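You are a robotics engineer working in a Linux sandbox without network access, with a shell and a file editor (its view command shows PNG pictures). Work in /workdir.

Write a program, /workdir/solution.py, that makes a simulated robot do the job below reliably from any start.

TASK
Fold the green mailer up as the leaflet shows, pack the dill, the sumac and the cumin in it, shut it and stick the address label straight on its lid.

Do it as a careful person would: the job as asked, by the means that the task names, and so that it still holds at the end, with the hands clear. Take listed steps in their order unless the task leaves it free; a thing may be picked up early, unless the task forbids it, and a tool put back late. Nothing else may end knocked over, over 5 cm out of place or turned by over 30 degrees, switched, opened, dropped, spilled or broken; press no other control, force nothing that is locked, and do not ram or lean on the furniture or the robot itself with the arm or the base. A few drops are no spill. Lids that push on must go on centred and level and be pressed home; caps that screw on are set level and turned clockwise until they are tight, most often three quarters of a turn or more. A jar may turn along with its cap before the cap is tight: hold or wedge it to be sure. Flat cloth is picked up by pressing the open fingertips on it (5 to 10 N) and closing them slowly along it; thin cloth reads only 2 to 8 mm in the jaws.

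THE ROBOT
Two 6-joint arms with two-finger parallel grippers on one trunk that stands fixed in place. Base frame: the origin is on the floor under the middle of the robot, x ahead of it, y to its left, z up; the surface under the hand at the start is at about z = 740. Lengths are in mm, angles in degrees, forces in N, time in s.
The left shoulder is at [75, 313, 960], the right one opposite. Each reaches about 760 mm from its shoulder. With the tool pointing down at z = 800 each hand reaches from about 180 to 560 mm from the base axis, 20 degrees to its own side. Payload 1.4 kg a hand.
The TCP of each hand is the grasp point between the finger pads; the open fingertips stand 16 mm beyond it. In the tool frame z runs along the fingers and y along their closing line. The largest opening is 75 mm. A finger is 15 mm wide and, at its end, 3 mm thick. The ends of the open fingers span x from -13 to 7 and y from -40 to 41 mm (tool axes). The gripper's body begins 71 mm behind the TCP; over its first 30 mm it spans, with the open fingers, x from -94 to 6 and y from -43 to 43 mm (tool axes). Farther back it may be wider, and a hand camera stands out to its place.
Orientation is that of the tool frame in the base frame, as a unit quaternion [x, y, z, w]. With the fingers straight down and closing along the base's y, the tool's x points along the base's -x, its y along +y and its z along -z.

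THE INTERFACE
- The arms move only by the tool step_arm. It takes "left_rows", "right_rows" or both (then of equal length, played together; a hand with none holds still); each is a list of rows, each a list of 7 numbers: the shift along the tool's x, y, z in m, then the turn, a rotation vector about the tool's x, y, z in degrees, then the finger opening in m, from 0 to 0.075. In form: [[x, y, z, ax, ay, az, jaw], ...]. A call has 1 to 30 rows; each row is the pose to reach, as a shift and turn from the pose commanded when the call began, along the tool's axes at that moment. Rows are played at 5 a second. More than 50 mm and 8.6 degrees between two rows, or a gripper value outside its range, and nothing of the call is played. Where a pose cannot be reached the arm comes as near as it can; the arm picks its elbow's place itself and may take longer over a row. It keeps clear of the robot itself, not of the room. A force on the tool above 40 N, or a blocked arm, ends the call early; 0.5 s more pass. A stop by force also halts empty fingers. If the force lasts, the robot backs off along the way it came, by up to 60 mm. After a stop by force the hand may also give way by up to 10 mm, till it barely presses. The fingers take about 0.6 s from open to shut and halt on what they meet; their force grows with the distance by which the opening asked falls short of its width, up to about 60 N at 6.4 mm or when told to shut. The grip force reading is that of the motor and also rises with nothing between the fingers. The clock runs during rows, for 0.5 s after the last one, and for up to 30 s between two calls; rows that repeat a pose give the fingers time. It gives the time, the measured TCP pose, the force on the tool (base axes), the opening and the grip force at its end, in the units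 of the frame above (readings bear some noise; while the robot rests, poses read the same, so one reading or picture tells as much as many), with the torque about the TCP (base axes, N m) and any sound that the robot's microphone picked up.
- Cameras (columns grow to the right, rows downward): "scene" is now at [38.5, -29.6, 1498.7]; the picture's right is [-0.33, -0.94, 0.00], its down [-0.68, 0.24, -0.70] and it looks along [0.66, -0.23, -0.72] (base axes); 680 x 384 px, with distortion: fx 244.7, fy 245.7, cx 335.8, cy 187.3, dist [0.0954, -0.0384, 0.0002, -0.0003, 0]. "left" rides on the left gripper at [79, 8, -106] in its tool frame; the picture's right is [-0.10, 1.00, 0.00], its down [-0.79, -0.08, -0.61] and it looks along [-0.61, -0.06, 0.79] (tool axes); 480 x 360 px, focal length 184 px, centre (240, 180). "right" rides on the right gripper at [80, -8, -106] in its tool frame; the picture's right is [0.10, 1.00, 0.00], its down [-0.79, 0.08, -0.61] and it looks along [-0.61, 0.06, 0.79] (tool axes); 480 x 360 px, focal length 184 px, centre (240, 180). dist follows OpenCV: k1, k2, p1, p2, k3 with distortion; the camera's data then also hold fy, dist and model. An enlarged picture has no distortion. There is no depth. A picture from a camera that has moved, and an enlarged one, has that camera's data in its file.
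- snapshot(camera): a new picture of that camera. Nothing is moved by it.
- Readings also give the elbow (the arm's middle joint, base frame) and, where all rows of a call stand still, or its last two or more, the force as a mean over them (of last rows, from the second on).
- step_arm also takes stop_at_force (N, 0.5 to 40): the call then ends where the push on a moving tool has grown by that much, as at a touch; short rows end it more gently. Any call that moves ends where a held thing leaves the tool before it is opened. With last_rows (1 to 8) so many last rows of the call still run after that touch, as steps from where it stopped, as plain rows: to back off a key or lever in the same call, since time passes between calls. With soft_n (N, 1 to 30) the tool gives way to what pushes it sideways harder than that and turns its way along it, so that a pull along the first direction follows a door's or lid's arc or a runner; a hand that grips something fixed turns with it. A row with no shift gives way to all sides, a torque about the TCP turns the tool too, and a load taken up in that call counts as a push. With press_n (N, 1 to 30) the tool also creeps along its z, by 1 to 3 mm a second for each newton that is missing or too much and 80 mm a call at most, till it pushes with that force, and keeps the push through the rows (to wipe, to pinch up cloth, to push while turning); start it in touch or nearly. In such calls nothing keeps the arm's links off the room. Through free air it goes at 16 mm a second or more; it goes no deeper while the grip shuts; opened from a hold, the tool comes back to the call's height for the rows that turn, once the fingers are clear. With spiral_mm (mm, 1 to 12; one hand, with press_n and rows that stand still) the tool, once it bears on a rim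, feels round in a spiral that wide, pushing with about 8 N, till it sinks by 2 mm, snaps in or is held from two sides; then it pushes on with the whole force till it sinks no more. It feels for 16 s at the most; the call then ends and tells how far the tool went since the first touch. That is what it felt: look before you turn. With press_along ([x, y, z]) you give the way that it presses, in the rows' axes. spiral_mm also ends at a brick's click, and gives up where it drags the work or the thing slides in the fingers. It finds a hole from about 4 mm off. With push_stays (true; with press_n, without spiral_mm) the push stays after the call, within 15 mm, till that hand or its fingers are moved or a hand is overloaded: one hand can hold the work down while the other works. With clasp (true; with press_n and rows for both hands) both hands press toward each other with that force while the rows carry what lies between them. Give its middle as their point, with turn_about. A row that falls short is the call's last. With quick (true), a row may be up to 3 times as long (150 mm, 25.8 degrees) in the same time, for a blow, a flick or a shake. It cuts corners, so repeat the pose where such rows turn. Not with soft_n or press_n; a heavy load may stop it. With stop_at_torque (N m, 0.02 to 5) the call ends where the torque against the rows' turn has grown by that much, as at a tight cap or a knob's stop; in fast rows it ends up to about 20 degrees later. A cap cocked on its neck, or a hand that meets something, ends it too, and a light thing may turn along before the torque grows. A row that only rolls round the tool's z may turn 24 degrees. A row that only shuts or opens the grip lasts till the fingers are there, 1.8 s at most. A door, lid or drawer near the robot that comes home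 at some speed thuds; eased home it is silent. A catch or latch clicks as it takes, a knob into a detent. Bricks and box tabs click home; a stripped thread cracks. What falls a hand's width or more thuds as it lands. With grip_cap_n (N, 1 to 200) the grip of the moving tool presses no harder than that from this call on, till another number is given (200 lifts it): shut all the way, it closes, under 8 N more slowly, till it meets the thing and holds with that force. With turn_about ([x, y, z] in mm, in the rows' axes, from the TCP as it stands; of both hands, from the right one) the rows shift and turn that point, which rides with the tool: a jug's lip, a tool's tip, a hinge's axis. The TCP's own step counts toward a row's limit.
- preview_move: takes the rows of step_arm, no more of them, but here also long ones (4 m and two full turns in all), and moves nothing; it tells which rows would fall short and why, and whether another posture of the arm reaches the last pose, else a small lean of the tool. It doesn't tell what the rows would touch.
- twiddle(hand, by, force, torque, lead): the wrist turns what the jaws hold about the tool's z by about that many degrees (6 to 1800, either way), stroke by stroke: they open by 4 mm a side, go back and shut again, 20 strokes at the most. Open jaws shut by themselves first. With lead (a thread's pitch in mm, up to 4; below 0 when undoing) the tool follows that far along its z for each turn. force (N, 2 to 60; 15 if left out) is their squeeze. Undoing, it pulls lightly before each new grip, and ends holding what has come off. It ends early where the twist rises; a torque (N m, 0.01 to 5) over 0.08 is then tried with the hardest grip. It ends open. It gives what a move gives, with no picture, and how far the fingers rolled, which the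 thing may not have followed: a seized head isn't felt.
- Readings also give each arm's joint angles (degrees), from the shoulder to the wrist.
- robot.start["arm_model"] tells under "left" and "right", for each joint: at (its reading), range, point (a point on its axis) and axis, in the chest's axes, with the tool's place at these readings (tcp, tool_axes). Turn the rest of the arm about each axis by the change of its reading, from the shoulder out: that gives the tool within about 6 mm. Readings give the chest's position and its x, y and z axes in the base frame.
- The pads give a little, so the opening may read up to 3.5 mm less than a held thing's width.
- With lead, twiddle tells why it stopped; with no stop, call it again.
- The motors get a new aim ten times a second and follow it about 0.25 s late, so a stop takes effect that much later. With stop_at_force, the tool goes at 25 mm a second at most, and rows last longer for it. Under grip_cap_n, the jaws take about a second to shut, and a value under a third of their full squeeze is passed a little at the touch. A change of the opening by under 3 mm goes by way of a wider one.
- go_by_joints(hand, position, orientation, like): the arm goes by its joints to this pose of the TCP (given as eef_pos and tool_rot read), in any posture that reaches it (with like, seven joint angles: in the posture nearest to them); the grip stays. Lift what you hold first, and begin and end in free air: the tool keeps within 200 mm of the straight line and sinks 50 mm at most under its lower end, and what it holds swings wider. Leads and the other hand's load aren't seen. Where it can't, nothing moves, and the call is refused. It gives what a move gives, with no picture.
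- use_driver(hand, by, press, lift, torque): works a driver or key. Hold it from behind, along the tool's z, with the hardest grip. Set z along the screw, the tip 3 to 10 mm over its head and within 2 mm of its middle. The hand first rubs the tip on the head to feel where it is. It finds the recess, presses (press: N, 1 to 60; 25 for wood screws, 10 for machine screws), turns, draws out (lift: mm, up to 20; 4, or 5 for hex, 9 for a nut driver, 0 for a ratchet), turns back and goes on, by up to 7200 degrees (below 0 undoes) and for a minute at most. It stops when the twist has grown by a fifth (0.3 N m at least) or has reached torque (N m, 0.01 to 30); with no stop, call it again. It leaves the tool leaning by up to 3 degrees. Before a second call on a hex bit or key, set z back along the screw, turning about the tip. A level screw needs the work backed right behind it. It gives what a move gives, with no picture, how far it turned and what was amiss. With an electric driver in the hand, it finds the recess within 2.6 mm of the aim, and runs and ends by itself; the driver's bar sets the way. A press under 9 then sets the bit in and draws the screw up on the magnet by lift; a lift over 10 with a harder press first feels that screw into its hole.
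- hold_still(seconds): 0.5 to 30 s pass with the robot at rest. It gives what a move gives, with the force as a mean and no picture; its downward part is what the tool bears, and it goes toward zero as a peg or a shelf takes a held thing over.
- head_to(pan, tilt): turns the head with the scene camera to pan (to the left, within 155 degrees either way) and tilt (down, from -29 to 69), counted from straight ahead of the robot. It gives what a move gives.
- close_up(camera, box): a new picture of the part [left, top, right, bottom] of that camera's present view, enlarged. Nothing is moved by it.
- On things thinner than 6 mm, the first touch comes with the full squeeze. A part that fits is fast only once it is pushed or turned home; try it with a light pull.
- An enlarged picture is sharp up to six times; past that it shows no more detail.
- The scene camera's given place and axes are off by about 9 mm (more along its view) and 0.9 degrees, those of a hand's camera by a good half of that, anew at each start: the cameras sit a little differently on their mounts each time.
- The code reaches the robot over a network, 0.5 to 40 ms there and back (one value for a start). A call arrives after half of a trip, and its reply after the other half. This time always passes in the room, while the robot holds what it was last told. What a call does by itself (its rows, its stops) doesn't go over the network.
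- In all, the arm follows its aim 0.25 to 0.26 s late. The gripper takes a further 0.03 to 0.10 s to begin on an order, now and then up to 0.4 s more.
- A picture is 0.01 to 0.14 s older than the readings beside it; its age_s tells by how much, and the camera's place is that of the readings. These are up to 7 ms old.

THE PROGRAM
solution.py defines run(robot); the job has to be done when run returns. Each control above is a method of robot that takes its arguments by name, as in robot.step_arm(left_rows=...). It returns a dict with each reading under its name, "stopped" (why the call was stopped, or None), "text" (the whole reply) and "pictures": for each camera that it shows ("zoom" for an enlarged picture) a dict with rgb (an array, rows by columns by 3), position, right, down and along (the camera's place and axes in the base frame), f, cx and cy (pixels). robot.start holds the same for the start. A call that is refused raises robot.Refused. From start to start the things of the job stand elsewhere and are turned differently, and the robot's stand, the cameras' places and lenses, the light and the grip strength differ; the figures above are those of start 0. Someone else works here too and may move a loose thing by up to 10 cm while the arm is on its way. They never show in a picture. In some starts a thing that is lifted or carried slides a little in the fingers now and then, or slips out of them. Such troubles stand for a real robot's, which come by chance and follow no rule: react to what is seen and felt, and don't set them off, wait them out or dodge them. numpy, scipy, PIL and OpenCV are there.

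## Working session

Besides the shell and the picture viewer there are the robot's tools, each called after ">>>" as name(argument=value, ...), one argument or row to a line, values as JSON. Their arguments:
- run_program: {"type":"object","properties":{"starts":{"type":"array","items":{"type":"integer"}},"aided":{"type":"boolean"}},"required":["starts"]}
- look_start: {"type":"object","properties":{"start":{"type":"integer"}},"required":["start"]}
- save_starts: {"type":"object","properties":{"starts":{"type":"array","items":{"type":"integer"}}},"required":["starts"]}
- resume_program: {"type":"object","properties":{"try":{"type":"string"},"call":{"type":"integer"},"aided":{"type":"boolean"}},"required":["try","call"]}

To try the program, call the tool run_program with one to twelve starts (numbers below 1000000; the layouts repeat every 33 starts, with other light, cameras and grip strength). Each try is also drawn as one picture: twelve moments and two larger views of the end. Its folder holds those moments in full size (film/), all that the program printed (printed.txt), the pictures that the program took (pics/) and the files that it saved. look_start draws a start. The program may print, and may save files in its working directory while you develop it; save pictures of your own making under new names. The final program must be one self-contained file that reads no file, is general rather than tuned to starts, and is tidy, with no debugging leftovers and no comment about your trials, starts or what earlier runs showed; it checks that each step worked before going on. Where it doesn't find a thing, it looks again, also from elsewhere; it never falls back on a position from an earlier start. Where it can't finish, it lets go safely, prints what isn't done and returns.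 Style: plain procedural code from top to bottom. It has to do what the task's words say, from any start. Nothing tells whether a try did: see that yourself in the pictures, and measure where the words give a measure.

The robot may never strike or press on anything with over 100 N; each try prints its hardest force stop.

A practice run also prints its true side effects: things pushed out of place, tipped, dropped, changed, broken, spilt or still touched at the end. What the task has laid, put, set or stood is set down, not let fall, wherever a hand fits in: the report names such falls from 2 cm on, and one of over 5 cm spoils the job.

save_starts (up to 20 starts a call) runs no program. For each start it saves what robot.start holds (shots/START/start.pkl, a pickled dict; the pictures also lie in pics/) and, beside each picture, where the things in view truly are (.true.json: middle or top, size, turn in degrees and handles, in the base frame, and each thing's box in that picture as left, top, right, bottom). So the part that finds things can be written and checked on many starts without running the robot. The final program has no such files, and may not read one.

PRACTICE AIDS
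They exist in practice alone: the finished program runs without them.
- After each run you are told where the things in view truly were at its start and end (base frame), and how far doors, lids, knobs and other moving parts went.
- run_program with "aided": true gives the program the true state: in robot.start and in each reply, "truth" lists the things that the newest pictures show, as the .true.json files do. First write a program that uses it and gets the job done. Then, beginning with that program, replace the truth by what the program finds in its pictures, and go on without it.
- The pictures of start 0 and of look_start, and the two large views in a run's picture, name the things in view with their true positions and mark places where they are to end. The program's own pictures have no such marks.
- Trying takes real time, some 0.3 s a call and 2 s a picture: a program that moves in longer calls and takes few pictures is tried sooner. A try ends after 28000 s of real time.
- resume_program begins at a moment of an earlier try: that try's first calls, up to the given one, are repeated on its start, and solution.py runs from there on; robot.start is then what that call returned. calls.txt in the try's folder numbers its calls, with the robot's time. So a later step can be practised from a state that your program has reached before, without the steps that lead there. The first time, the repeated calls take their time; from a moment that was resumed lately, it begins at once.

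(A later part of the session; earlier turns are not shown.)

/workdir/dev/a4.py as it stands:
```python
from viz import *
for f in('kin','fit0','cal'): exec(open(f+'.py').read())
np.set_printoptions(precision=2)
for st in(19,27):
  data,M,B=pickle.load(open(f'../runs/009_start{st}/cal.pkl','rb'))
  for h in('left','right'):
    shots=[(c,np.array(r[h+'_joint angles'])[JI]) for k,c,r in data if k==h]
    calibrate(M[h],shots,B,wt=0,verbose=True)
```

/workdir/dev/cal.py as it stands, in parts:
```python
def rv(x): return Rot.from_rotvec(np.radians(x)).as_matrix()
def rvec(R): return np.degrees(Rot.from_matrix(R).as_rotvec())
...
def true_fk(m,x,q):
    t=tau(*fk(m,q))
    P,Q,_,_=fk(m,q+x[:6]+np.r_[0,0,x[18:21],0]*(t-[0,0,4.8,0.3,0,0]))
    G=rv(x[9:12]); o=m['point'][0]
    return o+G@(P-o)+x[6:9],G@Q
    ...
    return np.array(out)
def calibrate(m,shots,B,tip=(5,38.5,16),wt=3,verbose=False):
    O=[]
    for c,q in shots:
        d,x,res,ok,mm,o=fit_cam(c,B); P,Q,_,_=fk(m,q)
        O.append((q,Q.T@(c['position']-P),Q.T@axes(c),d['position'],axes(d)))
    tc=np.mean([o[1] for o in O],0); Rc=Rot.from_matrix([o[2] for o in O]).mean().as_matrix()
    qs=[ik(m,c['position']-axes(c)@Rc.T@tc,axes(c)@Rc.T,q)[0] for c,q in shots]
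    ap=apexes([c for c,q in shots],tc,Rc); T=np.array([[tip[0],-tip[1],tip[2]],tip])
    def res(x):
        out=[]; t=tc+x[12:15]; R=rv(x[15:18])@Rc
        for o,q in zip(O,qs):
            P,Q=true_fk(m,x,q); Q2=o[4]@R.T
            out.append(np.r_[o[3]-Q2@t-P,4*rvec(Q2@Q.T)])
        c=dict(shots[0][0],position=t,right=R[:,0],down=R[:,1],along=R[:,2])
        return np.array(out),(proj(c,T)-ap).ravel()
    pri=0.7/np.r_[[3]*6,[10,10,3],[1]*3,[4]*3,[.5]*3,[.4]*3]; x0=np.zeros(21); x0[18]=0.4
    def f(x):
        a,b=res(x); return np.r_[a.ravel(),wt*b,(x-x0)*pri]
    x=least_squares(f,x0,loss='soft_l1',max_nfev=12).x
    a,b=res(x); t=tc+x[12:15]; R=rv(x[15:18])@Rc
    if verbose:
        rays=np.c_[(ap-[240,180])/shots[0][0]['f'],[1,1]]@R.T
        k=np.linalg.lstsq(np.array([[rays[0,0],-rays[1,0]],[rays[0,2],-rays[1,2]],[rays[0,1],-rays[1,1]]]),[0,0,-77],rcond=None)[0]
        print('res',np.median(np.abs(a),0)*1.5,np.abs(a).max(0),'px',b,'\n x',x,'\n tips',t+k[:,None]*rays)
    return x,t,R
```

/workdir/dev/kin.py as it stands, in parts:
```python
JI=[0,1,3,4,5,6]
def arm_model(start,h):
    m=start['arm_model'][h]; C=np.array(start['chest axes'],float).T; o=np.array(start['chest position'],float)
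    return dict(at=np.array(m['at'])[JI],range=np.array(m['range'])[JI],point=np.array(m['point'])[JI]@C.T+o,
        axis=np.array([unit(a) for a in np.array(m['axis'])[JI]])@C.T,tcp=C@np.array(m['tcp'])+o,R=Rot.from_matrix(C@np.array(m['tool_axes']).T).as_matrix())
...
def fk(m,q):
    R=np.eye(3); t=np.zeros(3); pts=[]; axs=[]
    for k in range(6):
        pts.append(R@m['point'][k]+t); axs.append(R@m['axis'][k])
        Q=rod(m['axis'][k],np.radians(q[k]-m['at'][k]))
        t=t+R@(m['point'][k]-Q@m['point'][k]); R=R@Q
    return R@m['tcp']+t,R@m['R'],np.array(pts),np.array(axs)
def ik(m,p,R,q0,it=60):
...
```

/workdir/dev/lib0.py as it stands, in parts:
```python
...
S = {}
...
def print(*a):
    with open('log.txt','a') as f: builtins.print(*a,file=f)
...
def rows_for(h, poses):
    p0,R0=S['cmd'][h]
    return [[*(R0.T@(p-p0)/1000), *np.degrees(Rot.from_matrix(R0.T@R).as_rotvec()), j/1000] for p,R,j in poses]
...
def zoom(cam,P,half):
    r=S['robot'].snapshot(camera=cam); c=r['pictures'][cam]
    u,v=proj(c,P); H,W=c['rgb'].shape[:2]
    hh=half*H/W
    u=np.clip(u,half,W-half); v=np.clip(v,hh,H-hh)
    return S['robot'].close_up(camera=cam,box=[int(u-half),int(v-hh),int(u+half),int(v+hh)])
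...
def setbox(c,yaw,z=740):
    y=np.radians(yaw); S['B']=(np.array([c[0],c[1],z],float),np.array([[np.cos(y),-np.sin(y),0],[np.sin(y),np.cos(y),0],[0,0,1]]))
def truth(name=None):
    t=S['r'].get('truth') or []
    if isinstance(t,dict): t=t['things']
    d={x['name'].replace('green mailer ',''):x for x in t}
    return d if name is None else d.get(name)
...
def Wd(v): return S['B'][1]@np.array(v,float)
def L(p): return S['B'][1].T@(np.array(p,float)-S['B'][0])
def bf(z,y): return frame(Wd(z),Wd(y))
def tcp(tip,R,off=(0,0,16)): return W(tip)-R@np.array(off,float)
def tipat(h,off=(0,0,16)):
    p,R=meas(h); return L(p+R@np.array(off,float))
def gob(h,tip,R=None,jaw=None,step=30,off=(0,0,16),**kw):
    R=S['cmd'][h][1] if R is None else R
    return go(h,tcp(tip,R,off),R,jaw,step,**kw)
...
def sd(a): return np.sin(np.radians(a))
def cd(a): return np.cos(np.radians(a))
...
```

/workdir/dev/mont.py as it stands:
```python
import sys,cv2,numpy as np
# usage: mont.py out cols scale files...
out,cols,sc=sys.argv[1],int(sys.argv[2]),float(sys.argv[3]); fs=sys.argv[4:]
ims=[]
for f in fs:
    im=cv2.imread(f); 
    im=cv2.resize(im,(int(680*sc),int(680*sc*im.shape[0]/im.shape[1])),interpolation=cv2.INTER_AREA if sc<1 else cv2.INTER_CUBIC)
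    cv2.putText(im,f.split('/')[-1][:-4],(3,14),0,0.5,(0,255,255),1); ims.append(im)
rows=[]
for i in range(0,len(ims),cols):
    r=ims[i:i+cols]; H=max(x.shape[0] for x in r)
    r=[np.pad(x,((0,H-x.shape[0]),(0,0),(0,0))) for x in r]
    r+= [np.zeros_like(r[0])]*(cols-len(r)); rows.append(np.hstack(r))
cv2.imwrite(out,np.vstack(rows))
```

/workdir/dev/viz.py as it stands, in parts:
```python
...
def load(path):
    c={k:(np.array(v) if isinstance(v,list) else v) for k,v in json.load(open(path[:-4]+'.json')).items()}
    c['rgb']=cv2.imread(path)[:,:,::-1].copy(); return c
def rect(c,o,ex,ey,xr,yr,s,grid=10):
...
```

```bash
cd /workdir/dev; python3 - <<'EOF'
s=open('cal.py').read()
s=s.replace("""    def f(x):
        a,b=res(x); return np.r_[a.ravel(),wt*b,(x-x0)*pri]
    x=least_squares(f,x0,loss='soft_l1',max_nfev=12).x
""","""    x=x0.copy(); w=np.ones(len(O))
    def f(x):
        a,b=res(x); return np.r_[(a*w[:,None]).ravel(),wt*b,(x-x0)*pri]
    for it in range(6):
        r=f(x); J=np.array([(f(x+.01*e)-r)/.01 for e in np.eye(len(x))]).T
        x=x-np.linalg.lstsq(J,r,rcond=None)[0]
        w=1/np.sqrt(1+(res(x)[0]**2).sum(1)/9)
""").replace("tip=(5,38.5,16)","tip=(5.8,38.5,15.3)")
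open('cal.py','w').write(s)
s=open('a4.py').read()
s=s.replace("    calibrate(M[h],shots,B,wt=0,verbose=True)","    calibrate(M[h],shots,B,wt=0,verbose=True); C[st,h]=calibrate(M[h],shots,B,verbose=True)").replace("for st in","C={}\nfor st in")+"open('calc.py','w').write('CAL='+repr({k:[a.round(4).tolist() for a in v] for k,v in C.items()})+'\\n')\n"
open('a4.py','w').write(s)
EOF
time python3 a4.py
```

```text
res [1.05 0.79 0.75 0.44 0.68 0.54] [1.61 2.56 1.22 0.99 1.13 1.29] px [-0.14 -0.79 -0.27 -0.4 ] 
 x [-0.51  1.39 -0.35  4.67  0.12 -1.75 13.66 -3.42 -3.23  0.34 -1.04  0.06 -2.34  1.51  6.46  0.03 -0.51 -0.01  0.19  0.38  0.19] 
 tips [[  5.43 -38.38  14.78]
 [  5.68  38.62  14.93]]
res [1.05 0.97 0.76 0.38 0.61 0.56] [1.66 2.49 1.13 1.08 1.18 1.3 ] px [-0.08 -0.13 -0.02  0.01] 
 x [-0.52  1.34 -0.31  4.63  0.15 -1.61 13.57 -3.29 -2.65  0.35 -0.99  0.06 -2.25  1.61  6.91  0.03 -0.48  0.15  0.17  0.44  0.23] 
 tips [[  5.68 -38.47  15.29]
 [  5.78  38.53  15.35]]
res [0.41 0.52 0.52 0.54 0.7  0.43] [1.81 1.26 1.11 0.76 0.85 1.06] px [ 0.92  0.69  1.16 -0.14] 
 x [ 0.32  0.71  0.03  0.72 -0.37 -1.47  5.66 -1.93  0.14 -0.15 -0.77  0.04 -4.02  5.34  2.91  0.47 -0.37 -0.21  0.21  0.29  0.48] 
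 tips [[  6.01 -39.26  15.79]
 [  5.48  37.73  15.48]]
res [0.68 0.54 0.44 0.55 0.75 0.49] [2.19 1.7  1.11 0.74 0.89 1.03] px [ 0.19  0.34  0.28 -0.29] 
 x [ 0.33  0.76 -0.01  0.72 -0.32 -1.34  5.7  -2.35  0.11 -0.13 -0.74  0.04 -3.99  5.7   2.63  0.45 -0.38 -0.35  0.21  0.37  0.39] 
 tips [[  5.97 -38.66  15.47]
 [  5.56  38.33  15.23]]
res [0.34 0.56 0.43 0.48 0.52 0.57] [0.78 1.52 0.97 0.75 1.15 1.07] px [-0.29 -1.1  -1.1  -1.48] 
 x [-0.66  0.55  0.26  0.94 -2.4   4.49  4.35  4.68 -0.09  0.49 -0.37  0.08 -1.44  0.38  6.83 -0.1  -0.43 -0.15  0.24  0.27  0.28] 
 tips [[  5.66 -38.01  13.97]
 [  5.42  38.98  13.81]]
res [0.55 0.79 0.35 0.58 0.39 0.61] [0.74 1.69 1.09 0.72 1.31 1.05] px [-0.02 -0.14 -0.07 -0.12] 
 x [-0.68  0.53  0.23  0.91 -2.39  4.2   4.08  5.14  1.22  0.51 -0.32  0.08 -1.28 -0.49  8.03 -0.12 -0.38 -0.42  0.19  0.4   0.43] 
 tips [[  5.75 -38.47  15.18]
 [  5.77  38.53  15.19]]
res [0.79 0.93 0.75 0.52 0.46 0.57] [13.41  6.69 13.    5.8  10.07  0.84] px [0.46 1.   1.   0.54] 
 x [-0.15  0.69 -0.34  2.57 -0.54  0.63  9.54 -2.34 -1.67 -0.03 -0.54 -0.02 -2.17 -0.96  2.1   0.41  0.19  0.06  0.41  0.35  0.31] 
 tips [[  5.98 -39.05  16.35]
 [  5.68  37.95  16.16]]
res [0.86 0.79 0.87 0.57 0.41 0.52] [13.54  7.01 13.07  5.85  9.98  0.87] px [ 0.09  0.26  0.2  -0.13] 
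 x [-0.15  0.65 -0.24  2.52 -0.46  0.67  9.5  -2.13 -2.21  0.   -0.5  -0.02 -2.22 -0.65  1.3   0.39  0.18 -0.01  0.45  0.31  0.13] 
 tips [[  5.9  -38.6   15.5 ]
 [  5.64  38.4   15.35]]
real	0m28.166s
user	0m23.910s
sys	0m0.371s
```

```bash
cd /workdir/dev; python3 -c "import mujoco; print(mujoco.__version__)"; cat > ctl.py <<'EOF'
HANDS=('left','right')
def init(robot,st=None):
    S['robot']=robot; S['r']=robot.start
    S['M']={h:arm_model(robot.start,h) for h in HANDS} if 'arm_model' in robot.start else {h:{k:np.array(v) for k,v in MODELS[h].items()} for h in HANDS}
    S['cal']={h:np.array(CAL[st,h][0]) if st is not None else np.zeros(21) for h in HANDS}
    S['cmd']={}; S['aim']={}; S['q']={}
    for h in HANDS: resync(h)
    S['jaw']={h:min(75,max(0,robot.start[h+'_opening'])) for h in HANDS}
def reading(h):
    r=S['r']; return np.array(r[h+'_eef_pos'],float), Rot.from_quat(r[h+'_tool_rot']).as_matrix()
def joints(h): return np.array(S['r'][h+'_joint angles'],float)[JI]
def meas(h):
    q=joints(h); P,Q=true_fk(S['M'][h],S['cal'][h],q)
    return P+reading(h)[0]-fk(S['M'][h],q)[0],Q
def resync(h):
    S['cmd'][h]=reading(h); S['aim'][h]=meas(h); S['q'][h]=joints(h)
def solve(h,p,R,q):
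    m=S['M'][h]
    for _ in range(4):
        P,Q=true_fk(m,S['cal'][h],q); Pn,Qn,_,_=fk(m,q)
        if np.linalg.norm(P-p)<0.1 and np.abs(Q-R).max()<1e-3: break
        q,e=ik(m,p+Pn-P,Qn@Q.T@R,q)
    P,Q=true_fk(m,S['cal'][h],q)
    return q,np.linalg.norm(P-p)+2*np.linalg.norm(rvec(Q.T@R))
def seg(a,b,step=30,turn=7,n=None):
    (p0,R0,j0),(p,R,j)=a,b
    w=rvec(R0.T@R); t0,t1=p0+16*R0[:,2],p+16*R[:,2]
    n=n or int(max(1,np.ceil(np.linalg.norm(p-p0)/step),np.ceil(np.linalg.norm(t1-t0)/step),np.ceil(np.linalg.norm(w)/turn)))
    Rs=[R0@rv(w*k/n) for k in range(1,n+1)]
    return [(t0+(t1-t0)*(k+1)/n-16*Q[:,2],Q,j) for k,Q in enumerate(Rs)]
def line(h,p,R=None,jaw=None,step=30,n=None):
    p0,R0=S['aim'][h]
    return seg((p0,R0,0),(np.array(p,float),R0 if R is None else R,S['jaw'][h] if jaw is None else jaw),step,n=n)
def play(paths,**kw):
    n=max(len(v) for v in paths.values())
    paths={h:v+[v[-1]]*(n-len(v)) for h,v in paths.items()}
    for i in range(0,n,30):
        a={}; end={}
        for h,v in paths.items():
            q=S['q'][h]; out=[]
            for p,R,j in v[i:i+30]:
                q,e=solve(h,p,R,q); P,Q,_,_=fk(S['M'][h],q); out.append((P,Q,j))
                if e>2: print('UNREACH',h,L(p),q,round(e,1))
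            a[h+'_rows']=rows_for(h,out); end[h]=(P,Q,q,p,R,j)
        r=S['r']=S['robot'].step_arm(**a,**kw)
        for h,(P,Q,q,p,R,j) in end.items():
            S['cmd'][h]=(P,Q); S['q'][h]=q; S['aim'][h]=(p,R); S['jaw'][h]=j
        for l in r['text'].split('\n'):
            if not l.startswith(('clock','left_','right_','chest','head','left joints','right joints')): print('TEXT',l)
        if r['stopped']:
            for h in paths: resync(h)
            break
    return r
def via(h,pts,step=30,off=(0,0,16)):
    cur=(*S['aim'][h],S['jaw'][h]); out=[]
    for w in pts:
        R=w[1] if len(w)>1 and w[1] is not None else cur[1]; j=w[2] if len(w)>2 and w[2] is not None else cur[2]
        nxt=(tcp(w[0],R,off),R,j); out+=seg(cur,nxt,w[3] if len(w)>3 else step); cur=nxt
    return out
def settle(h,tip,R=None,off=(0,0,16),tol=0.8,n=3,mask=(1,1,1)):
    for _ in range(n):
        e=(np.array(tip)-tipat(h,off))*mask
        if np.abs(e).max()<tol: break
        p,Q=S['aim'][h]; play({h:[(p+Wd(e),Q,S['jaw'][h])]})
def repb(h,tag='',off=(0,0,16)):
    p,R=meas(h); pc,Rc=S['aim'][h]; r=S['r']
    print(tag,h[0],'t',r['clock'],'tip',tipat(h,off),'cmd',L(pc+Rc@np.array(off,float)),'rot',S['B'][1].T@rvec(R@Rc.T),'F',S['B'][1].T@np.array(r[h+'_wrist_force']),'op',r[h+'_opening'])
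def hz(h,k=2.5,at=(240,165)):
    w,hh=240/k,180/k
    r=S['robot'].close_up(camera=h,box=[int(at[0]-w),int(at[1]-hh),int(at[0]+w),int(at[1]+hh)])
    if 'truth' in r: S['r']['truth']=r['truth']
    return r['pictures']['zoom']
def angs(tag=''):
    d=truth(); m=d.get('green mailer')
    print('     ',tag,m and (L(m['centre'])[:2].round(0).tolist(),m['centre'][2]-741,m['yaw'],m['tilt']),' '.join(''.join(w[0] for w in k.split())+'=%g'%v['now'] for k,v in d.items() if 'now' in v and abs(v['now'])>0.4))
EOF
python3 - <<'EOF'
from viz import *
data,M,B=pickle.load(open('../runs/009_start19/cal.pkl','rb'))
open('calc.py','a').write('MODELS='+repr({h:{k:v.round(6).tolist() for k,v in M[h].items()} for h in M})+'\n')
EOF
cat > b.sh <<'EOF'
#!/bin/bash
cd /workdir/dev; cat lib0.py kin.py fit0.py cal.py calc.py ctl.py "$@" > ../solution.py; python3 -m py_compile ../solution.py; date
EOF
chmod +x b.sh
cat > e4.py <<'EOF'
def run(robot):
    init(robot,19)
    m=truth('green mailer'); setbox(m['centre'],m['yaw'])
    S['r']=robot.head_to(pan=0, tilt=62)
    RL=bf([sd(40),0,-cd(40)],[0,1,0])
    RR=bf([0,sd(35),-cd(35)],[0,-1,0])
    play({'left':via('left',[([-50,0,130],RL,50),([-50,0,20],RL,50)],off=(-7,0,16)),'right':via('right',[([50,-108,130],RR,0),([50,-108,20],RR,0)])})
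    for z in (8,4,2,0,-3):
        gob('left',[-50,0,z],step=4,off=(-7,0,16)); repb('left',off=(-7,0,16))
    gob('right',[50,-106,8],step=4); settle('right',[50,-106,8]); repb('right')
    p0=L(S['aim']['right'][0]+16*RR[:,2])-[50,-106,8]
    for z in (5,3,2,1):
        gob('right',p0+[50,-106,z],step=4); repb('right')
    hz('right'); angs()
    for y in (-103,-100,-97,-94,-91):
        gob('right',p0+[50,y,1.5],step=4); repb('right'); angs()
    hz('right')
    for y,z in ((-91,4),(-91,7),(-90,10),(-89,13),(-86,18),(-82,24)):
        gob('right',p0+[50,y,z],step=4); repb('right'); angs()
    hz('right'); angs()
EOF
./b.sh e4.py
```

```text
3.10.0
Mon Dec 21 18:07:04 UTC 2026
```

>>> run_program(
  starts=[19],
  aided=true,
)

```text
start 19: the program crashed; ended at 11 s after 9 calls; force stops 0; side effects: none; picture: runs/010_start19/film.png
truly, at the start (base frame, mm): green mailer middle [365.0, -44.0, 741.0], turned -89.0 degrees; dill middle [336.0, 478.0, 759.0], turned -147.0 degrees; green mailer inside top [369.0, -44.0, 743.0], turned -89.0 degrees; sumac middle [382.0, 406.0, 759.0], turned -147.0 degrees; cumin middle [429.0, 335.0, 759.0], turned -147.0 degrees; address label middle [399.0, -329.0, 815.0], turned -109.0 degrees; green mailer front wall middle [293.0, -44.0, 741.0], turned to 0.0 degrees (shut 90.0, open 0.0); green mailer left front ear middle [293.0, 65.0, 741.0], turned to -0.0 degrees (shut 90.0, open 0.0); green mailer left outer wall middle [364.0, 76.0, 741.0], turned to -0.0 degrees (shut 90.0, open 0.0); green mailer right front ear middle [295.0, -154.0, 741.0], turned to -0.0 degrees (shut 90.0, open 0.0); green mailer left wall top middle [364.0, 106.0, 741.0], turned to -0.0 degrees (shut 90.0, open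 0.0); green mailer back wall middle [439.0, -43.0, 741.0], turned to -0.0 degrees (shut 90.0, open 0.0); green mailer left inner wall middle [364.0, 135.0, 741.0], turned to -0.0 degrees (shut 90.0, open 0.0); green mailer left back ear middle [436.0, 67.0, 741.0], turned to 0.0 degrees (shut 90.0, open 0.0); green mailer right outer wall middle [367.0, -164.0, 741.0], turned to -0.0 degrees (shut 90.0, open 0.0); green mailer right wall top middle [367.0, -194.0, 741.0], turned to -0.0 degrees (shut 90.0, open 0.0)
truly, at the end (base frame, mm): green mailer middle [365.0, -44.0, 741.0], turned -89.0 degrees; dill middle [336.0, 478.0, 759.0], turned -147.0 degrees; green mailer inside top [369.0, -44.0, 743.0], turned -89.0 degrees; sumac middle [382.0, 406.0, 759.0], turned -147.0 degrees; cumin middle [429.0, 335.0, 759.0], turned -147.0 degrees; address label middle [399.0, -329.0, 815.0], turned -109.0 degrees; green mailer left outer wall middle [364.0, 76.0, 741.0], turned to -0.0 degrees (shut 90.0, open 0.0); green mailer left wall top middle [364.0, 106.0, 741.0], turned to -0.0 degrees (shut 90.0, open 0.0); green mailer left front ear middle [293.0, 65.0, 741.0], turned to -0.0 degrees (shut 90.0, open 0.0); green mailer left back ear middle [436.0, 67.0, 741.0], turned to 0.0 degrees (shut 90.0, open 0.0); green mailer front wall middle [293.0, -44.0, 741.0], turned to 0.0 degrees (shut 90.0, open 0.0); green mailer back wall middle [439.0, -43.0, 741.0], turned to -0.0 degrees (shut 90.0, open 0.0); green mailer right front ear middle [295.0, -154.0, 741.0], turned to -0.0 degrees (shut 90.0, open 0.0); green mailer left inner wall middle [364.0, 135.0, 741.0], turned to -0.0 degrees (shut 90.0, open 0.0); green mailer left lid wing middle [509.0, 59.0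, 741.0], turned to 0.0 degrees (shut 90.0, open 0.0); green mailer right outer wall middle [367.0, -164.0, 741.0], turned to -0.0 degrees (shut 90.0, open 0.0)
truly, parts that move: green mailer front wall turns from 90 (shut) to 0 (open) degrees: 0 at the start, 0 to 0 on the way, 0 at the end; green mailer left front ear turns from 90 (shut) to 0 (open) degrees: -0 at the start, -0 to -0 on the way, -0 at the end; green mailer left outer wall turns from 90 (shut) to 0 (open) degrees: -0 at the start, -0 to -0 on the way, -0 at the end; green mailer right front ear turns from 90 (shut) to 0 (open) degrees: -0 at the start, -0 to -0 on the way, -0 at the end; green mailer left wall top turns from 90 (shut) to 0 (open) degrees: -0 at the start, -0 to -0 on the way, -0 at the end; green mailer back wall turns from 90 (shut) to 0 (open) degrees: -0 at the start, -0 to -0 on the way, -0 at the end; green mailer left inner wall turns from 90 (shut) to 0 (open) degrees: -0 at the start, -0 to -0 on the way, -0 at the end; green mailer left back ear turns from 90 (shut) to 0 (open) degrees: 0 at the start, 0 to 0 on the way, 0 at the end
Traceback (most recent call last):
  File "solution.py", line 306, in run
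    gob('right',[50,-106,8],step=4); settle('right',[50,-106,8]); repb('right')
                                     ~~~~~~^^^^^^^^^^^^^^^^^^^^^
  File "solution.py", line 285, in settle
    p,Q=S['aim'][h]; play({h:[(p+Wd(e),Q,S['jaw'][h])]})
                     ~~~~^^^^^^^^^^^^^^^^^^^^^^^^^^^^^^^
  File "solution.py", line 266, in play
    r=S['r']=S['robot'].step_arm(**a,**kw)
             ~~~~~~~~~~~~~~~~~~~^^^^^^^^^^
Refused: row 1 steps farther than a row can; nothing moved
```

```bash
cd /workdir; d=$(ls -d runs/* | tail -1); cat $d/log.txt; python3 dev/mont.py /tmp/m.png 3 0.7 $d/pics/*zoom.png
```

```text
TEXT right hand out of reach, approached as far as the arm can: row 16 (row 16: the arm would meet the robot's body; short by 22.0 mm and 0.0 degrees)
 l t 6.5 tip [-52.3  -0.2  63. ] cmd [-50.  -0.   8.] rot [-0.3  1.1  0.2] F [0.  0.  1.3] op 49.8
 l t 7.4 tip [-54.4  -2.6  55.7] cmd [-50.  -0.   4.] rot [-0.6  1.5  0. ] F [ 2.6  2.8 -2. ] op 49.8
 l t 8.1 tip [-55.5  -4.   52. ] cmd [-50.  -0.   2.] rot [-0.8  2.   0.1] F [ 0.3  1.2 -0.4] op 49.8
 l t 9.0 tip [-52.8  -1.1  53.5] cmd [-50.  -0.   0.] rot [-0.2  1.2  0.1] F [-0.1 -0.1  3.5] op 49.8
 l t 9.9 tip [-53.6  -1.   49. ] cmd [-50.  -0.  -3.] rot [-0.4  1.4  0.2] F [-0.2 -0.1  2.6] op 49.8[ WARN:0@0.017] global loadsave.cpp:275 findDecoder imread_('runs/010_start19/pics/*zoom.png'): can't open/read file: check file path/integrity
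Traceback (most recent call last):
  File "/workdir/dev/mont.py", line 7, in <module>
    im=cv2.resize(im,(int(680*sc),int(680*sc*im.shape[0]/im.shape[1])),interpolation=cv2.INTER_AREA if sc<1 else cv2.INTER_CUBIC)
                                             ^^^^^^^^
AttributeError: 'NoneType' object has no attribute 'shape'
```

View /tmp/m.png

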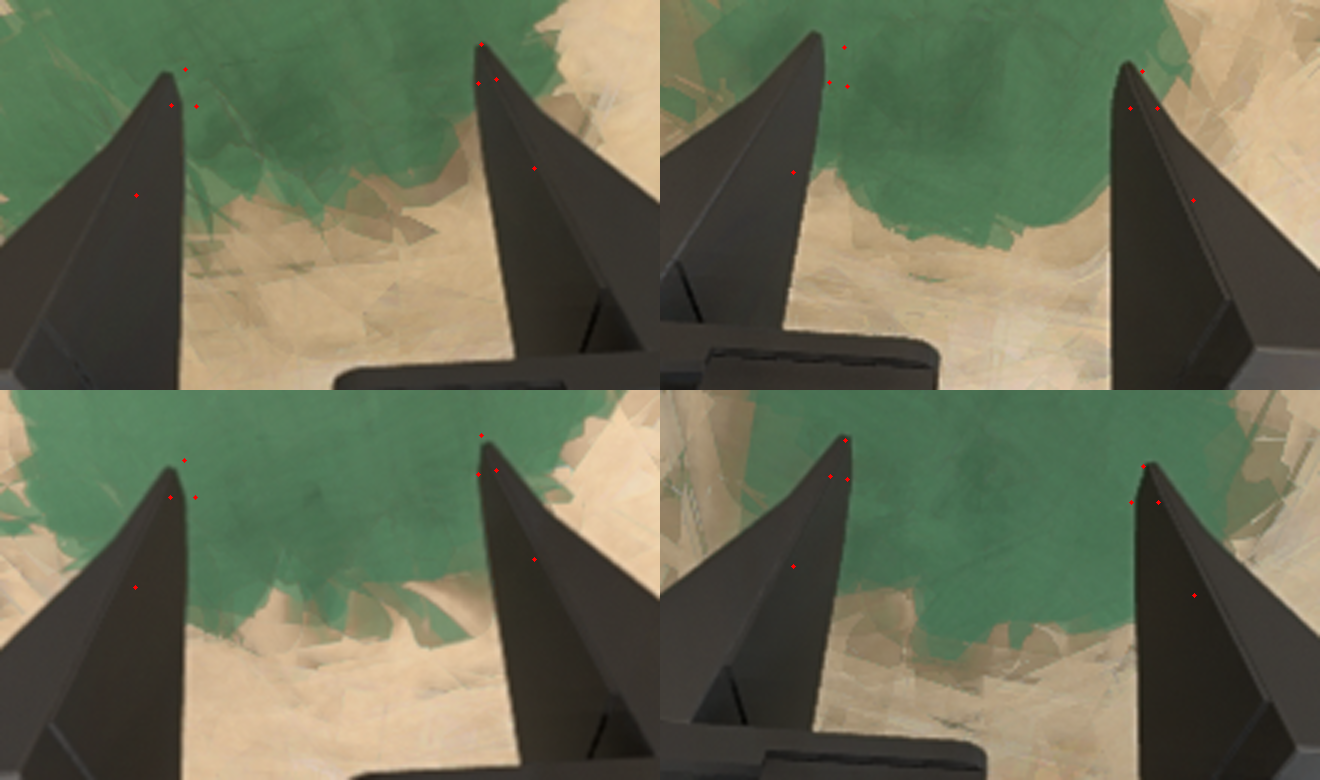

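```bash
cd /workdir/dev; python3 - <<'EOF'
from viz import *
c=load('../shots/1/pics/000_scene.png')
def ray(c,uv):
    K=np.array([[c['f'],0,c['cx']],[0,c.get('fy',c['f']),c['cy']],[0,0,1]])
    a=cv2.undistortPoints(np.array([[uv]],float),K,np.array(c.get('dist',np.zeros(5)),float))[0,0]
    return a[0]*c['right']+a[1]*c['down']+c['along']
for z in (740,850,870,890):
    print(z,[ (c['position']+ray(c,uv)*(z-c['position'][2])/ray(c,uv)[2])[:2].round(0).tolist() for uv in [(178,280),(497,280),(333,333),(333,227),(110,228),(562,227),(86,365),(333,200)]])
im=rect(c,[0,0,860],[0,-1,0],[1,0,0],(-450,450),(-100,300),1.4,grid=20); cv2.imwrite('/tmp/m.png',im)
EOF
```

```text
740 [[76.0, 356.0], [71.0, -366.0], [-37.0, 6.0], [193.0, 5.0], [198.0, 535.0], [193.0, -541.0], [-83.0, 506.0], [263.0, 5.0]]
850 [[67.0, 303.0], [63.0, -311.0], [-30.0, 5.0], [166.0, 5.0], [170.0, 455.0], [166.0, -459.0], [-68.0, 429.0], [226.0, 4.0]]
870 [[65.0, 293.0], [61.0, -301.0], [-28.0, 5.0], [161.0, 4.0], [165.0, 440.0], [161.0, -444.0], [-66.0, 415.0], [219.0, 4.0]]
890 [[63.0, 283.0], [60.0, -290.0], [-27.0, 5.0], [156.0, 4.0], [160.0, 425.0], [157.0, -429.0], [-63.0, 401.0], [212.0, 4.0]]
```

View /tmp/m.png

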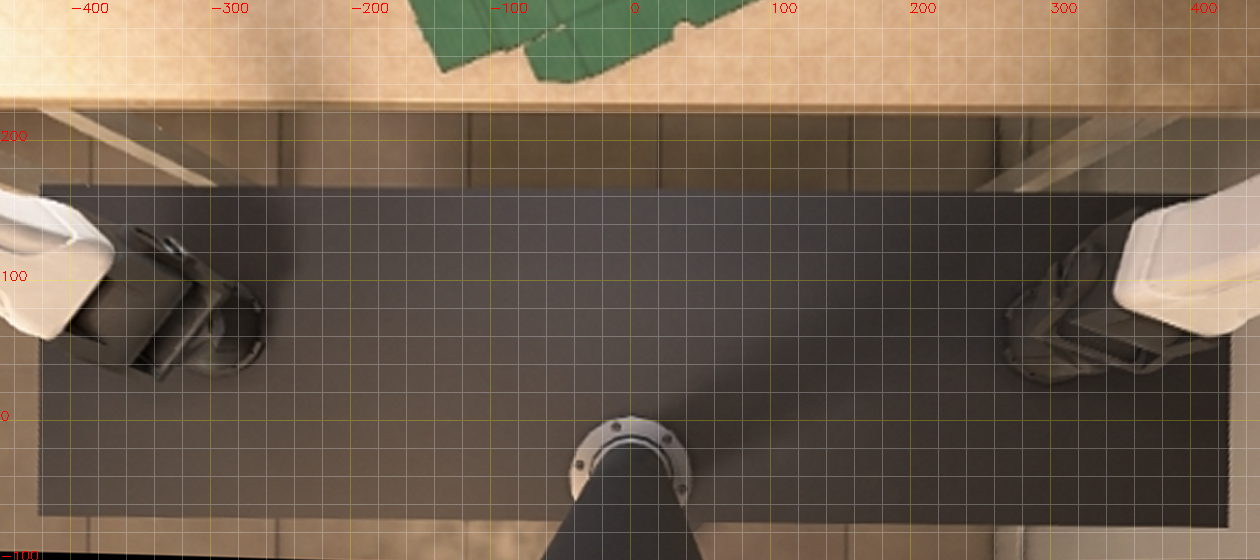

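```bash
cd /workdir/dev; sed -i "s/        if r\['stopped'\]:\$/        if r['stopped'] or 'out of reach' in r['text']:/" ctl.py; sed -i 's/init(robot,19)/init(robot,27)/' e4.py; ./b.sh e4.py; cat > last.sh <<'EOF'
#!/bin/bash
# last.sh cols scale
cd /workdir; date; d=$(ls -d runs/* | tail -1); echo $d; cat $d/log.txt | cut -c1-260; ls $d/pics/*zoom.png >/dev/null 2>&1 && python3 dev/mont.py /tmp/m.png ${1:-3} ${2:-0.7} $d/pics/*zoom.png || rm -f /tmp/m.png
EOF
chmod +x last.sh
```

```text
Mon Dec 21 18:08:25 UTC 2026
```

>>> run_program(
  starts=[27],
  aided=true,
)

```text
start 27: the program ran to its end; ended at 25 s after 27 calls; force stops 1, the hardest at 46 N; side effects: parcel is still touched; picture: runs/011_start27/film.png
truly, at the start (base frame, mm): green mailer middle [412.0, 40.0, 741.0], turned -95.0 degrees; dill middle [583.0, 469.0, 759.0], turned 109.0 degrees; green mailer inside top [416.0, 40.0, 743.0], turned -95.0 degrees; sumac middle [503.0, 441.0, 759.0], turned 109.0 degrees; cumin middle [422.0, 414.0, 759.0], turned 109.0 degrees; address label middle [474.0, -328.0, 815.0], turned -94.0 degrees; label feeder middle [521.0, -331.0, 777.0], turned -94.0 degrees; green mailer right inner wall middle [397.0, -138.0, 741.0], turned to 0.0 degrees (shut 90.0, open 0.0); green mailer right wall top middle [399.0, -109.0, 741.0], turned to -0.0 degrees (shut 90.0, open 0.0); white parcel board middle [503.0, 441.0, 744.0], turned 109.0 degrees; green mailer right outer wall middle [402.0, -79.0, 741.0], turned to -0.0 degrees (shut 90.0, open 0.0); green mailer right front ear middle [332.0, -63.0, 741.0], turned to -0.0 degrees (shut 90.0, open 0.0); green mailer right back ear middle [474.0, -75.0, 741.0], turned to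 0.0 degrees (shut 90.0, open 0.0)
truly, at the end (base frame, mm): green mailer middle [418.0, 38.0, 741.0], turned -93.0 degrees; dill middle [583.0, 469.0, 759.0], turned 109.0 degrees; green mailer inside top [422.0, 37.0, 743.0], turned -93.0 degrees; sumac middle [503.0, 441.0, 759.0], turned 109.0 degrees; cumin middle [422.0, 414.0, 759.0], turned 109.0 degrees; address label middle [474.0, -328.0, 815.0], turned -94.0 degrees; green mailer right front ear middle [341.0, -69.0, 742.0], turned to 0.0 degrees (shut 90.0, open 0.0); green mailer left outer wall middle [423.0, 157.0, 742.0], turned to 0.2 degrees (shut 90.0, open 0.0); green mailer front wall middle [345.0, 41.0, 742.0], turned to 0.1 degrees (shut 90.0, open 0.0); green mailer left front ear middle [351.0, 151.0, 742.0], turned to 0.1 degrees (shut 90.0, open 0.0); green mailer left wall top middle [425.0, 187.0, 742.0], turned to -0.0 degrees (shut 90.0, open 0.0); green mailer left back ear middle [494.0, 144.0, 742.0], turned to 0.0 degrees (shut 90.0, open 0.0); green mailer back wall middle [491.0, 34.0, 742.0], turned to -0.0 degrees (shut 90.0, open 0.0); green mailer left inner wall middle [426.0, 216.0, 742.0], turned to -0.0 degrees (shut 90.0, open 0.0); green mailer right outer wall middle [412.0, -82.0, 742.0], turned to 0.0 degrees (shut 90.0, open 0.0); green mailer right wall top middle [410.0, -112.0, 742.0], turned to -0.0 degrees (shut 90.0, open 0.0)
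truly, parts that move: green mailer right inner wall turns from 90 (shut) to 0 (open) degrees: 0 at the start, 0 to 0 on the way, 0 at the end; green mailer right wall top turns from 90 (shut) to 0 (open) degrees: -0 at the start, -0 to -0 on the way, -0 at the end; green mailer right outer wall turns from 90 (shut) to 0 (open) degrees: -0 at the start, -0 to -0 on the way, 0 at the end; green mailer right front ear turns from 90 (shut) to 0 (open) degrees: -0 at the start, -0 to -0 on the way, 0 at the end; green mailer right back ear turns from 90 (shut) to 0 (open) degrees: 0 at the start, 0 to 0 on the way, 0 at the end; green mailer left outer wall turns from 90 (shut) to 0 (open) degrees: -0 at the start, -0 to 0.2 on the way, 0.2 at the end; green mailer front wall turns from 90 (shut) to 0 (open) degrees: 0 at the start, 0 to 0.1 on the way, 0.1 at the end; green mailer left front ear turns from 90 (shut) to 0 (open) degrees: -0 at the start, -0 to 0.1 on the way, 0.1 at the end
```

```bash
/workdir/dev/last.sh
```

```text
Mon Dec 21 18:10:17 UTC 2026
runs/011_start27
 l t 7.5 tip [-49.2  -3.7  11. ] cmd [-50.  -0.   8.] rot [-2.2 -0.6  1.1] F [-2.8  1.7 10.9] op 50.0
 l t 8.3 tip [-47.9  -5.3  11.2] cmd [-50.   0.   4.] rot [-3.1 -1.8  1.8] F [-6.9 -0.9 20.3] op 49.8
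 l t 9.0 tip [-46.3  -7.2  12. ] cmd [-50.   0.   2.] rot [-3.7 -2.7  1.7] F [-9.6 -1.8 27.6] op 50.0
 l t 9.8 tip [-45.3 -10.3  10.1] cmd [-50.   0.  -0.] rot [-4.7 -3.1  1.8] F [-10.3  -4.6  31.3] op 50.0
TEXT stops so far: 1, the hardest at 46 N
TEXT stopped in row 1 (left hand): the force on the tool passed its limit at 46 N (the readings are from after the stop); the commanded pose is now the measured one
 l t 10.8 tip [-42.2  -8.7  16.2] cmd [-42.2  -8.7  16.2] rot [ 0.  0. -0.] F [-4.7 -4.2 13.8] op 50.0
TEXT stops so far: 1, the hardest at 46 N
TEXT stops so far: 1, the hardest at 46 N
 r t 12.9 tip [  50.6 -106.1    7.6] cmd [  49.2 -103.3    6. ] rot [-0.7  0.3 -0.8] F [ 3.7 -1.   2.3] op 0.1
TEXT stops so far: 1, the hardest at 46 N
 r t 13.7 tip [  53.8 -106.6    3.7] cmd [  49.7 -103.5    2.9] rot [-0.6 -0.5 -0.8] F [-1.6 -2.   2.4] op 0.1
TEXT stops so far: 1, the hardest at 46 N
 r t 14.4 tip [  53.9 -106.3    3.3] cmd [  49.7 -103.5    0.9] rot [-0.1 -0.9 -0.6] F [-2.1 -4.5  6.4] op 0.1
TEXT stops so far: 1, the hardest at 46 N
 r t 15.2 tip [  53.8 -106.2    3.6] cmd [  49.7 -103.5   -0.1] rot [-0.1 -1.  -0.8] F [-1.4 -5.3  8.6] op 0.1
TEXT stops so far: 1, the hardest at 46 N
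 r t 15.9 tip [  53.9 -105.9    3.5] cmd [  49.7 -103.5   -1.1] rot [ 0.1 -1.1 -0.7] F [-0.9 -8.3 10.7] op 0.1
       ([1.0, 1.0], 0.0, -95.0, 0) 
TEXT stops so far: 1, the hardest at 46 N
 r t 16.7 tip [  53.7 -103.9    3.6] cmd [  49.7 -100.5   -0.6] rot [ 0.1 -1.2 -0.9] F [-0.1 -6.1  7.1] op 0.1
       ([1.0, 1.0], 0.0, -95.0, 0) 
TEXT stops so far: 1, the hardest at 46 N
 r t 17.5 tip [  52.5 -100.7    4. ] cmd [ 49.7 -97.5  -0.6] rot [ 0.1 -0.4 -0.7] F [ -0.4 -10.4  13.9] op 0.1
       ([1.0, 1.0], 0.0, -95.0, 0) 
TEXT stops so far: 1, the hardest at 46 N
 r t 18.2 tip [ 50.8 -97.2   4.1] cmd [ 49.7 -94.5  -0.6] rot [ 0.4 -0.3 -0.9] F [-0.  -2.2  2.1] op 0.1
       ([1.0, 1.0], 0.0, -95.0, 0) 
TEXT stops so far: 1, the hardest at 46 N
 r t 19.0 tip [ 50.2 -94.7   4.5] cmd [ 49.7 -91.5  -0.6] rot [ 0.5 -0.  -0.7] F [  1.3 -12.4  14.6] op 0.1
       ([2.0, 2.0], 0.0, -95.0, 0) 
TEXT stops so far: 1, the hardest at 46 N
 r t 19.7 tip [ 48.5 -91.5   4.7] cmd [ 49.7 -88.5  -0.6] rot [ 0.3  0.5 -0.5] F [  1.7 -15.2  17. ] op 0.1
       ([2.0, 4.0], 0.0, -93.0, 0) 
TEXT stops so far: 1, the hardest at 46 N
 r t 20.5 tip [ 47.4 -90.5   5.4] cmd [ 49.7 -88.5   1.9] rot [-0.   0.9 -0.7] F [  0.1 -11.8  13.1] op 0.1
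       ([2.0, 5.0], 0.0, -93.0, 0) 
TEXT stops so far: 1, the hardest at 46 N
 r t 21.3 tip [ 46.5 -90.6   6.3] cmd [ 49.7 -88.5   4.9] rot [-0.7  1.1 -0.7] F [-2.9 -3.6  0.7] op 0.1
       ([2.0, 5.0], 0.0, -93.0, 0) 
TEXT stops so far: 1, the hardest at 46 N
 r t 22.0 tip [ 47.5 -90.7   7. ] cmd [ 49.7 -87.5   7.9] rot [-1.   0.9 -0.4] F [-2.7 -0.8 -2.4] op 0.1
       ([2.0, 5.0], 0.0, -93.0, 0) 
TEXT stops so far: 1, the hardest at 46 N
 r t 23.0 tip [ 51.7 -90.3   7.6] cmd [ 49.7 -86.5  10.9] rot [-1.3 -0.1 -0.7] F [-1.9 -0.3 -3.4] op 0.1
       ([2.0, 5.0], 0.0, -93.0, 0) 
TEXT stops so far: 1, the hardest at 46 N
 r t 23.9 tip [ 52.3 -86.   13. ] cmd [ 49.7 -83.5  15.9] rot [-0.9 -0.1 -0.7] F [-2.8 -0.5 -2.8] op 0.1
       ([1.0, 6.0], 0.0, -93.0, 0) 
TEXT stops so far: 1, the hardest at 46 N
 r t 24.9 tip [ 52.7 -81.8  19.5] cmd [ 49.7 -79.5  21.9] rot [-0.9 -0.1 -1. ] F [-3.   0.2 -3.7] op 0.1
       ([1.0, 6.0], 0.0, -93.0, 0) 
       ([1.0, 6.0], 0.0, -93.0, 0) 
```

View /tmp/m.png

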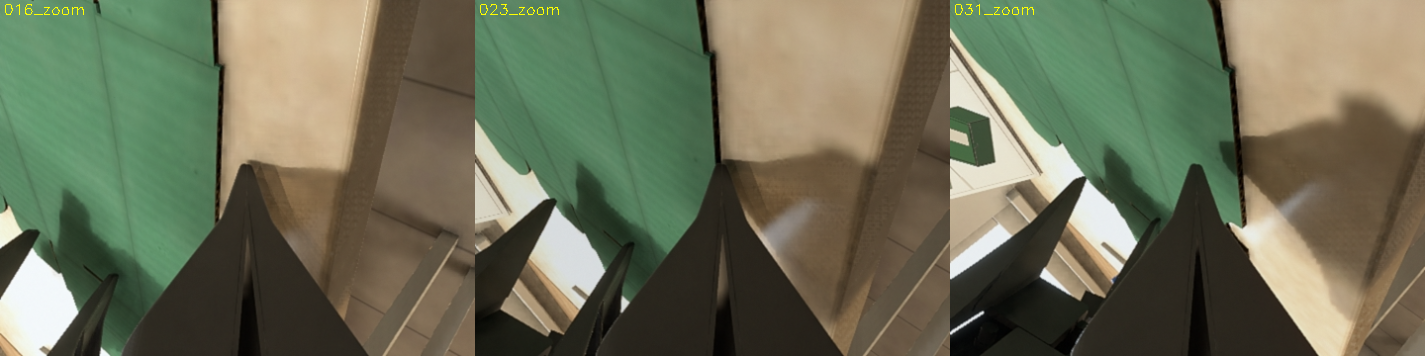

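```bash
cd /workdir/dev; sed -i "s/'left joints','right joints'/'left joints','right joints','stops so far'/" ctl.py
cat >> ctl.py <<'EOF'
import time
def low(R,jaw=0):
    c=[(x,y,16) for x in(-7,5) for y in(-jaw/2-3,jaw/2+3)]
    return min((R@(np.array(p)-[0,0,16]))[2] for p in c)
def bias(h,off=(0,0,16)):
    p,R=S['aim'][h]; return L(p+R@np.array(off,float))-tipat(h,off)
def nudge(h,d,n=1,R=None,jaw=None,**kw):
    p,Q=S['aim'][h]; return play({h:line(h,p+Wd(d),R,jaw,n=n)},**kw)
def ang(name):
    t=truth(name); return t['now'] if t else None
def rebox():
    m=truth('green mailer'); setbox(m['centre'],m['yaw'])
EOF
cat > e5.py <<'EOF'
def run(robot):
    t0=time.time()
    init(robot,27); rebox()
    S['r']=robot.head_to(pan=0, tilt=62)
    RL=bf([sd(35),0,-cd(35)],[0,1,0]); oL=(5,0,16)
    RR=bf([0,sd(10),-cd(10)],[0,-1,0])
    play({'left':via('left',[([-55,0,130],RL,50),([-55,0,12],RL,50)],off=oL),'right':via('right',[([50,-108,130],RR,0),([50,-108,12],RR,0)])})
    gob('left',[-55,0,-3],step=4,off=oL); repb('left',off=oL)
    for name,R,jaw in(('closed10',RR,0),('open25',bf([0,sd(25),-cd(25)],[0,-1,0]),60)):
        print(name,time.time()-t0); rebox()
        o=(0,0,16) if jaw==0 else (0,jaw/2,16)
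        play({'right':via('right',[([50,-106,25],R,jaw),([50,-106,8],R,jaw)],off=o,step=15)}); settle('right',[50,-106,8],off=o,n=1); repb('right',off=o)
        nudge('right',[0,0,-7.5],n=4); repb('right',off=o)
        nudge('right',[0,14,0],n=7); repb('right',off=o); angs()
        hz('right',3)
        nudge('right',[0,0,6],n=3); repb('right',off=o); angs()
        nudge('right',[0,1,6],n=3); repb('right',off=o); angs()
        nudge('right',[0,4,6],n=3); repb('right',off=o); angs()
        hz('right',3)
        if ang('front wall')>5: break
    print(time.time()-t0)
EOF
./b.sh e5.py
```

```text
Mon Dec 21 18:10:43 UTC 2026
```

>>> run_program(
  starts=[27],
  aided=true,
)

```text
start 27: the program ran to its end; ended at 26 s after 21 calls; force stops 0; side effects: parcel is still touched; picture: runs/012_start27/film.png
truly, at the start (base frame, mm): green mailer middle [412.0, 40.0, 741.0], turned -95.0 degrees; dill middle [583.0, 469.0, 759.0], turned 109.0 degrees; green mailer inside top [416.0, 40.0, 743.0], turned -95.0 degrees; sumac middle [503.0, 441.0, 759.0], turned 109.0 degrees; cumin middle [422.0, 414.0, 759.0], turned 109.0 degrees; address label middle [474.0, -328.0, 815.0], turned -94.0 degrees; label feeder middle [521.0, -331.0, 777.0], turned -94.0 degrees; green mailer right inner wall middle [397.0, -138.0, 741.0], turned to 0.0 degrees (shut 90.0, open 0.0); green mailer right wall top middle [399.0, -109.0, 741.0], turned to -0.0 degrees (shut 90.0, open 0.0); white parcel board middle [503.0, 441.0, 744.0], turned 109.0 degrees; green mailer right outer wall middle [402.0, -79.0, 741.0], turned to -0.0 degrees (shut 90.0, open 0.0); green mailer right front ear middle [332.0, -63.0, 741.0], turned to -0.0 degrees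 (shut 90.0, open 0.0); green mailer right back ear middle [474.0, -75.0, 741.0], turned to 0.0 degrees (shut 90.0, open 0.0)
truly, at the end (base frame, mm): green mailer middle [421.0, 34.0, 741.0], turned -95.0 degrees; dill middle [583.0, 469.0, 759.0], turned 109.0 degrees; green mailer inside top [425.0, 34.0, 743.0], turned -95.0 degrees; cumin middle [422.0, 414.0, 759.0], turned 109.0 degrees; address label middle [474.0, -328.0, 815.0], turned -94.0 degrees; green mailer front wall middle [348.0, 40.0, 742.0], turned to 0.8 degrees (shut 90.0, open 0.0); green mailer left outer wall middle [431.0, 154.0, 742.0], turned to 0.0 degrees (shut 90.0, open 0.0); green mailer right front ear middle [340.0, -70.0, 742.0], turned to 0.0 degrees (shut 90.0, open 0.0); green mailer left front ear middle [359.0, 149.0, 742.0], turned to 0.0 degrees (shut 90.0, open 0.0); green mailer left back ear middle [501.0, 138.0, 741.0], turned to 0.0 degrees (shut 90.0, open 0.0); green mailer left wall top middle [433.0, 183.0, 742.0], turned to -0.0 degrees (shut 90.0, open 0.0); green mailer back wall middle [494.0, 28.0, 741.0], turned to -0.0 degrees (shut 90.0, open 0.0); green mailer right outer wall middle [411.0, -86.0, 742.0], turned to 0.0 degrees (shut 90.0, open 0.0); green mailer left inner wall middle [435.0, 212.0, 742.0], turned to -0.0 degrees (shut 90.0, open 0.0); green mailer left lid wing middle [573.0, 123.0, 741.0], turned to 0.0 degrees (shut 90.0, open 0.0); green mailer lid middle [565.0, 22.0, 741.0], turned to 0.0 degrees (shut 90.0, open 0.0)
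truly, parts that move: green mailer right inner wall turns from 90 (shut) to 0 (open) degrees: 0 at the start, 0 to 0 on the way, 0 at the end; green mailer right wall top turns from 90 (shut) to 0 (open) degrees: -0 at the start, -0 to -0 on the way, 0 at the end; green mailer right outer wall turns from 90 (shut) to 0 (open) degrees: -0 at the start, -0 to 0.1 on the way, 0 at the end; green mailer right front ear turns from 90 (shut) to 0 (open) degrees: -0 at the start, -0 to -0 on the way, 0 at the end; green mailer right back ear turns from 90 (shut) to 0 (open) degrees: 0 at the start, 0 to 0 on the way, 0 at the end; green mailer left outer wall turns from 90 (shut) to 0 (open) degrees: -0 at the start, -0 to -0 on the way, 0 at the end; green mailer front wall turns from 90 (shut) to 0 (open) degrees: 0 at the start, 0 to 0.8 on the way, 0.8 at the end; green mailer left front ear turns from 90 (shut) to 0 (open) degrees: -0 at the start, -0 to -0 on the way, 0 at the end
```

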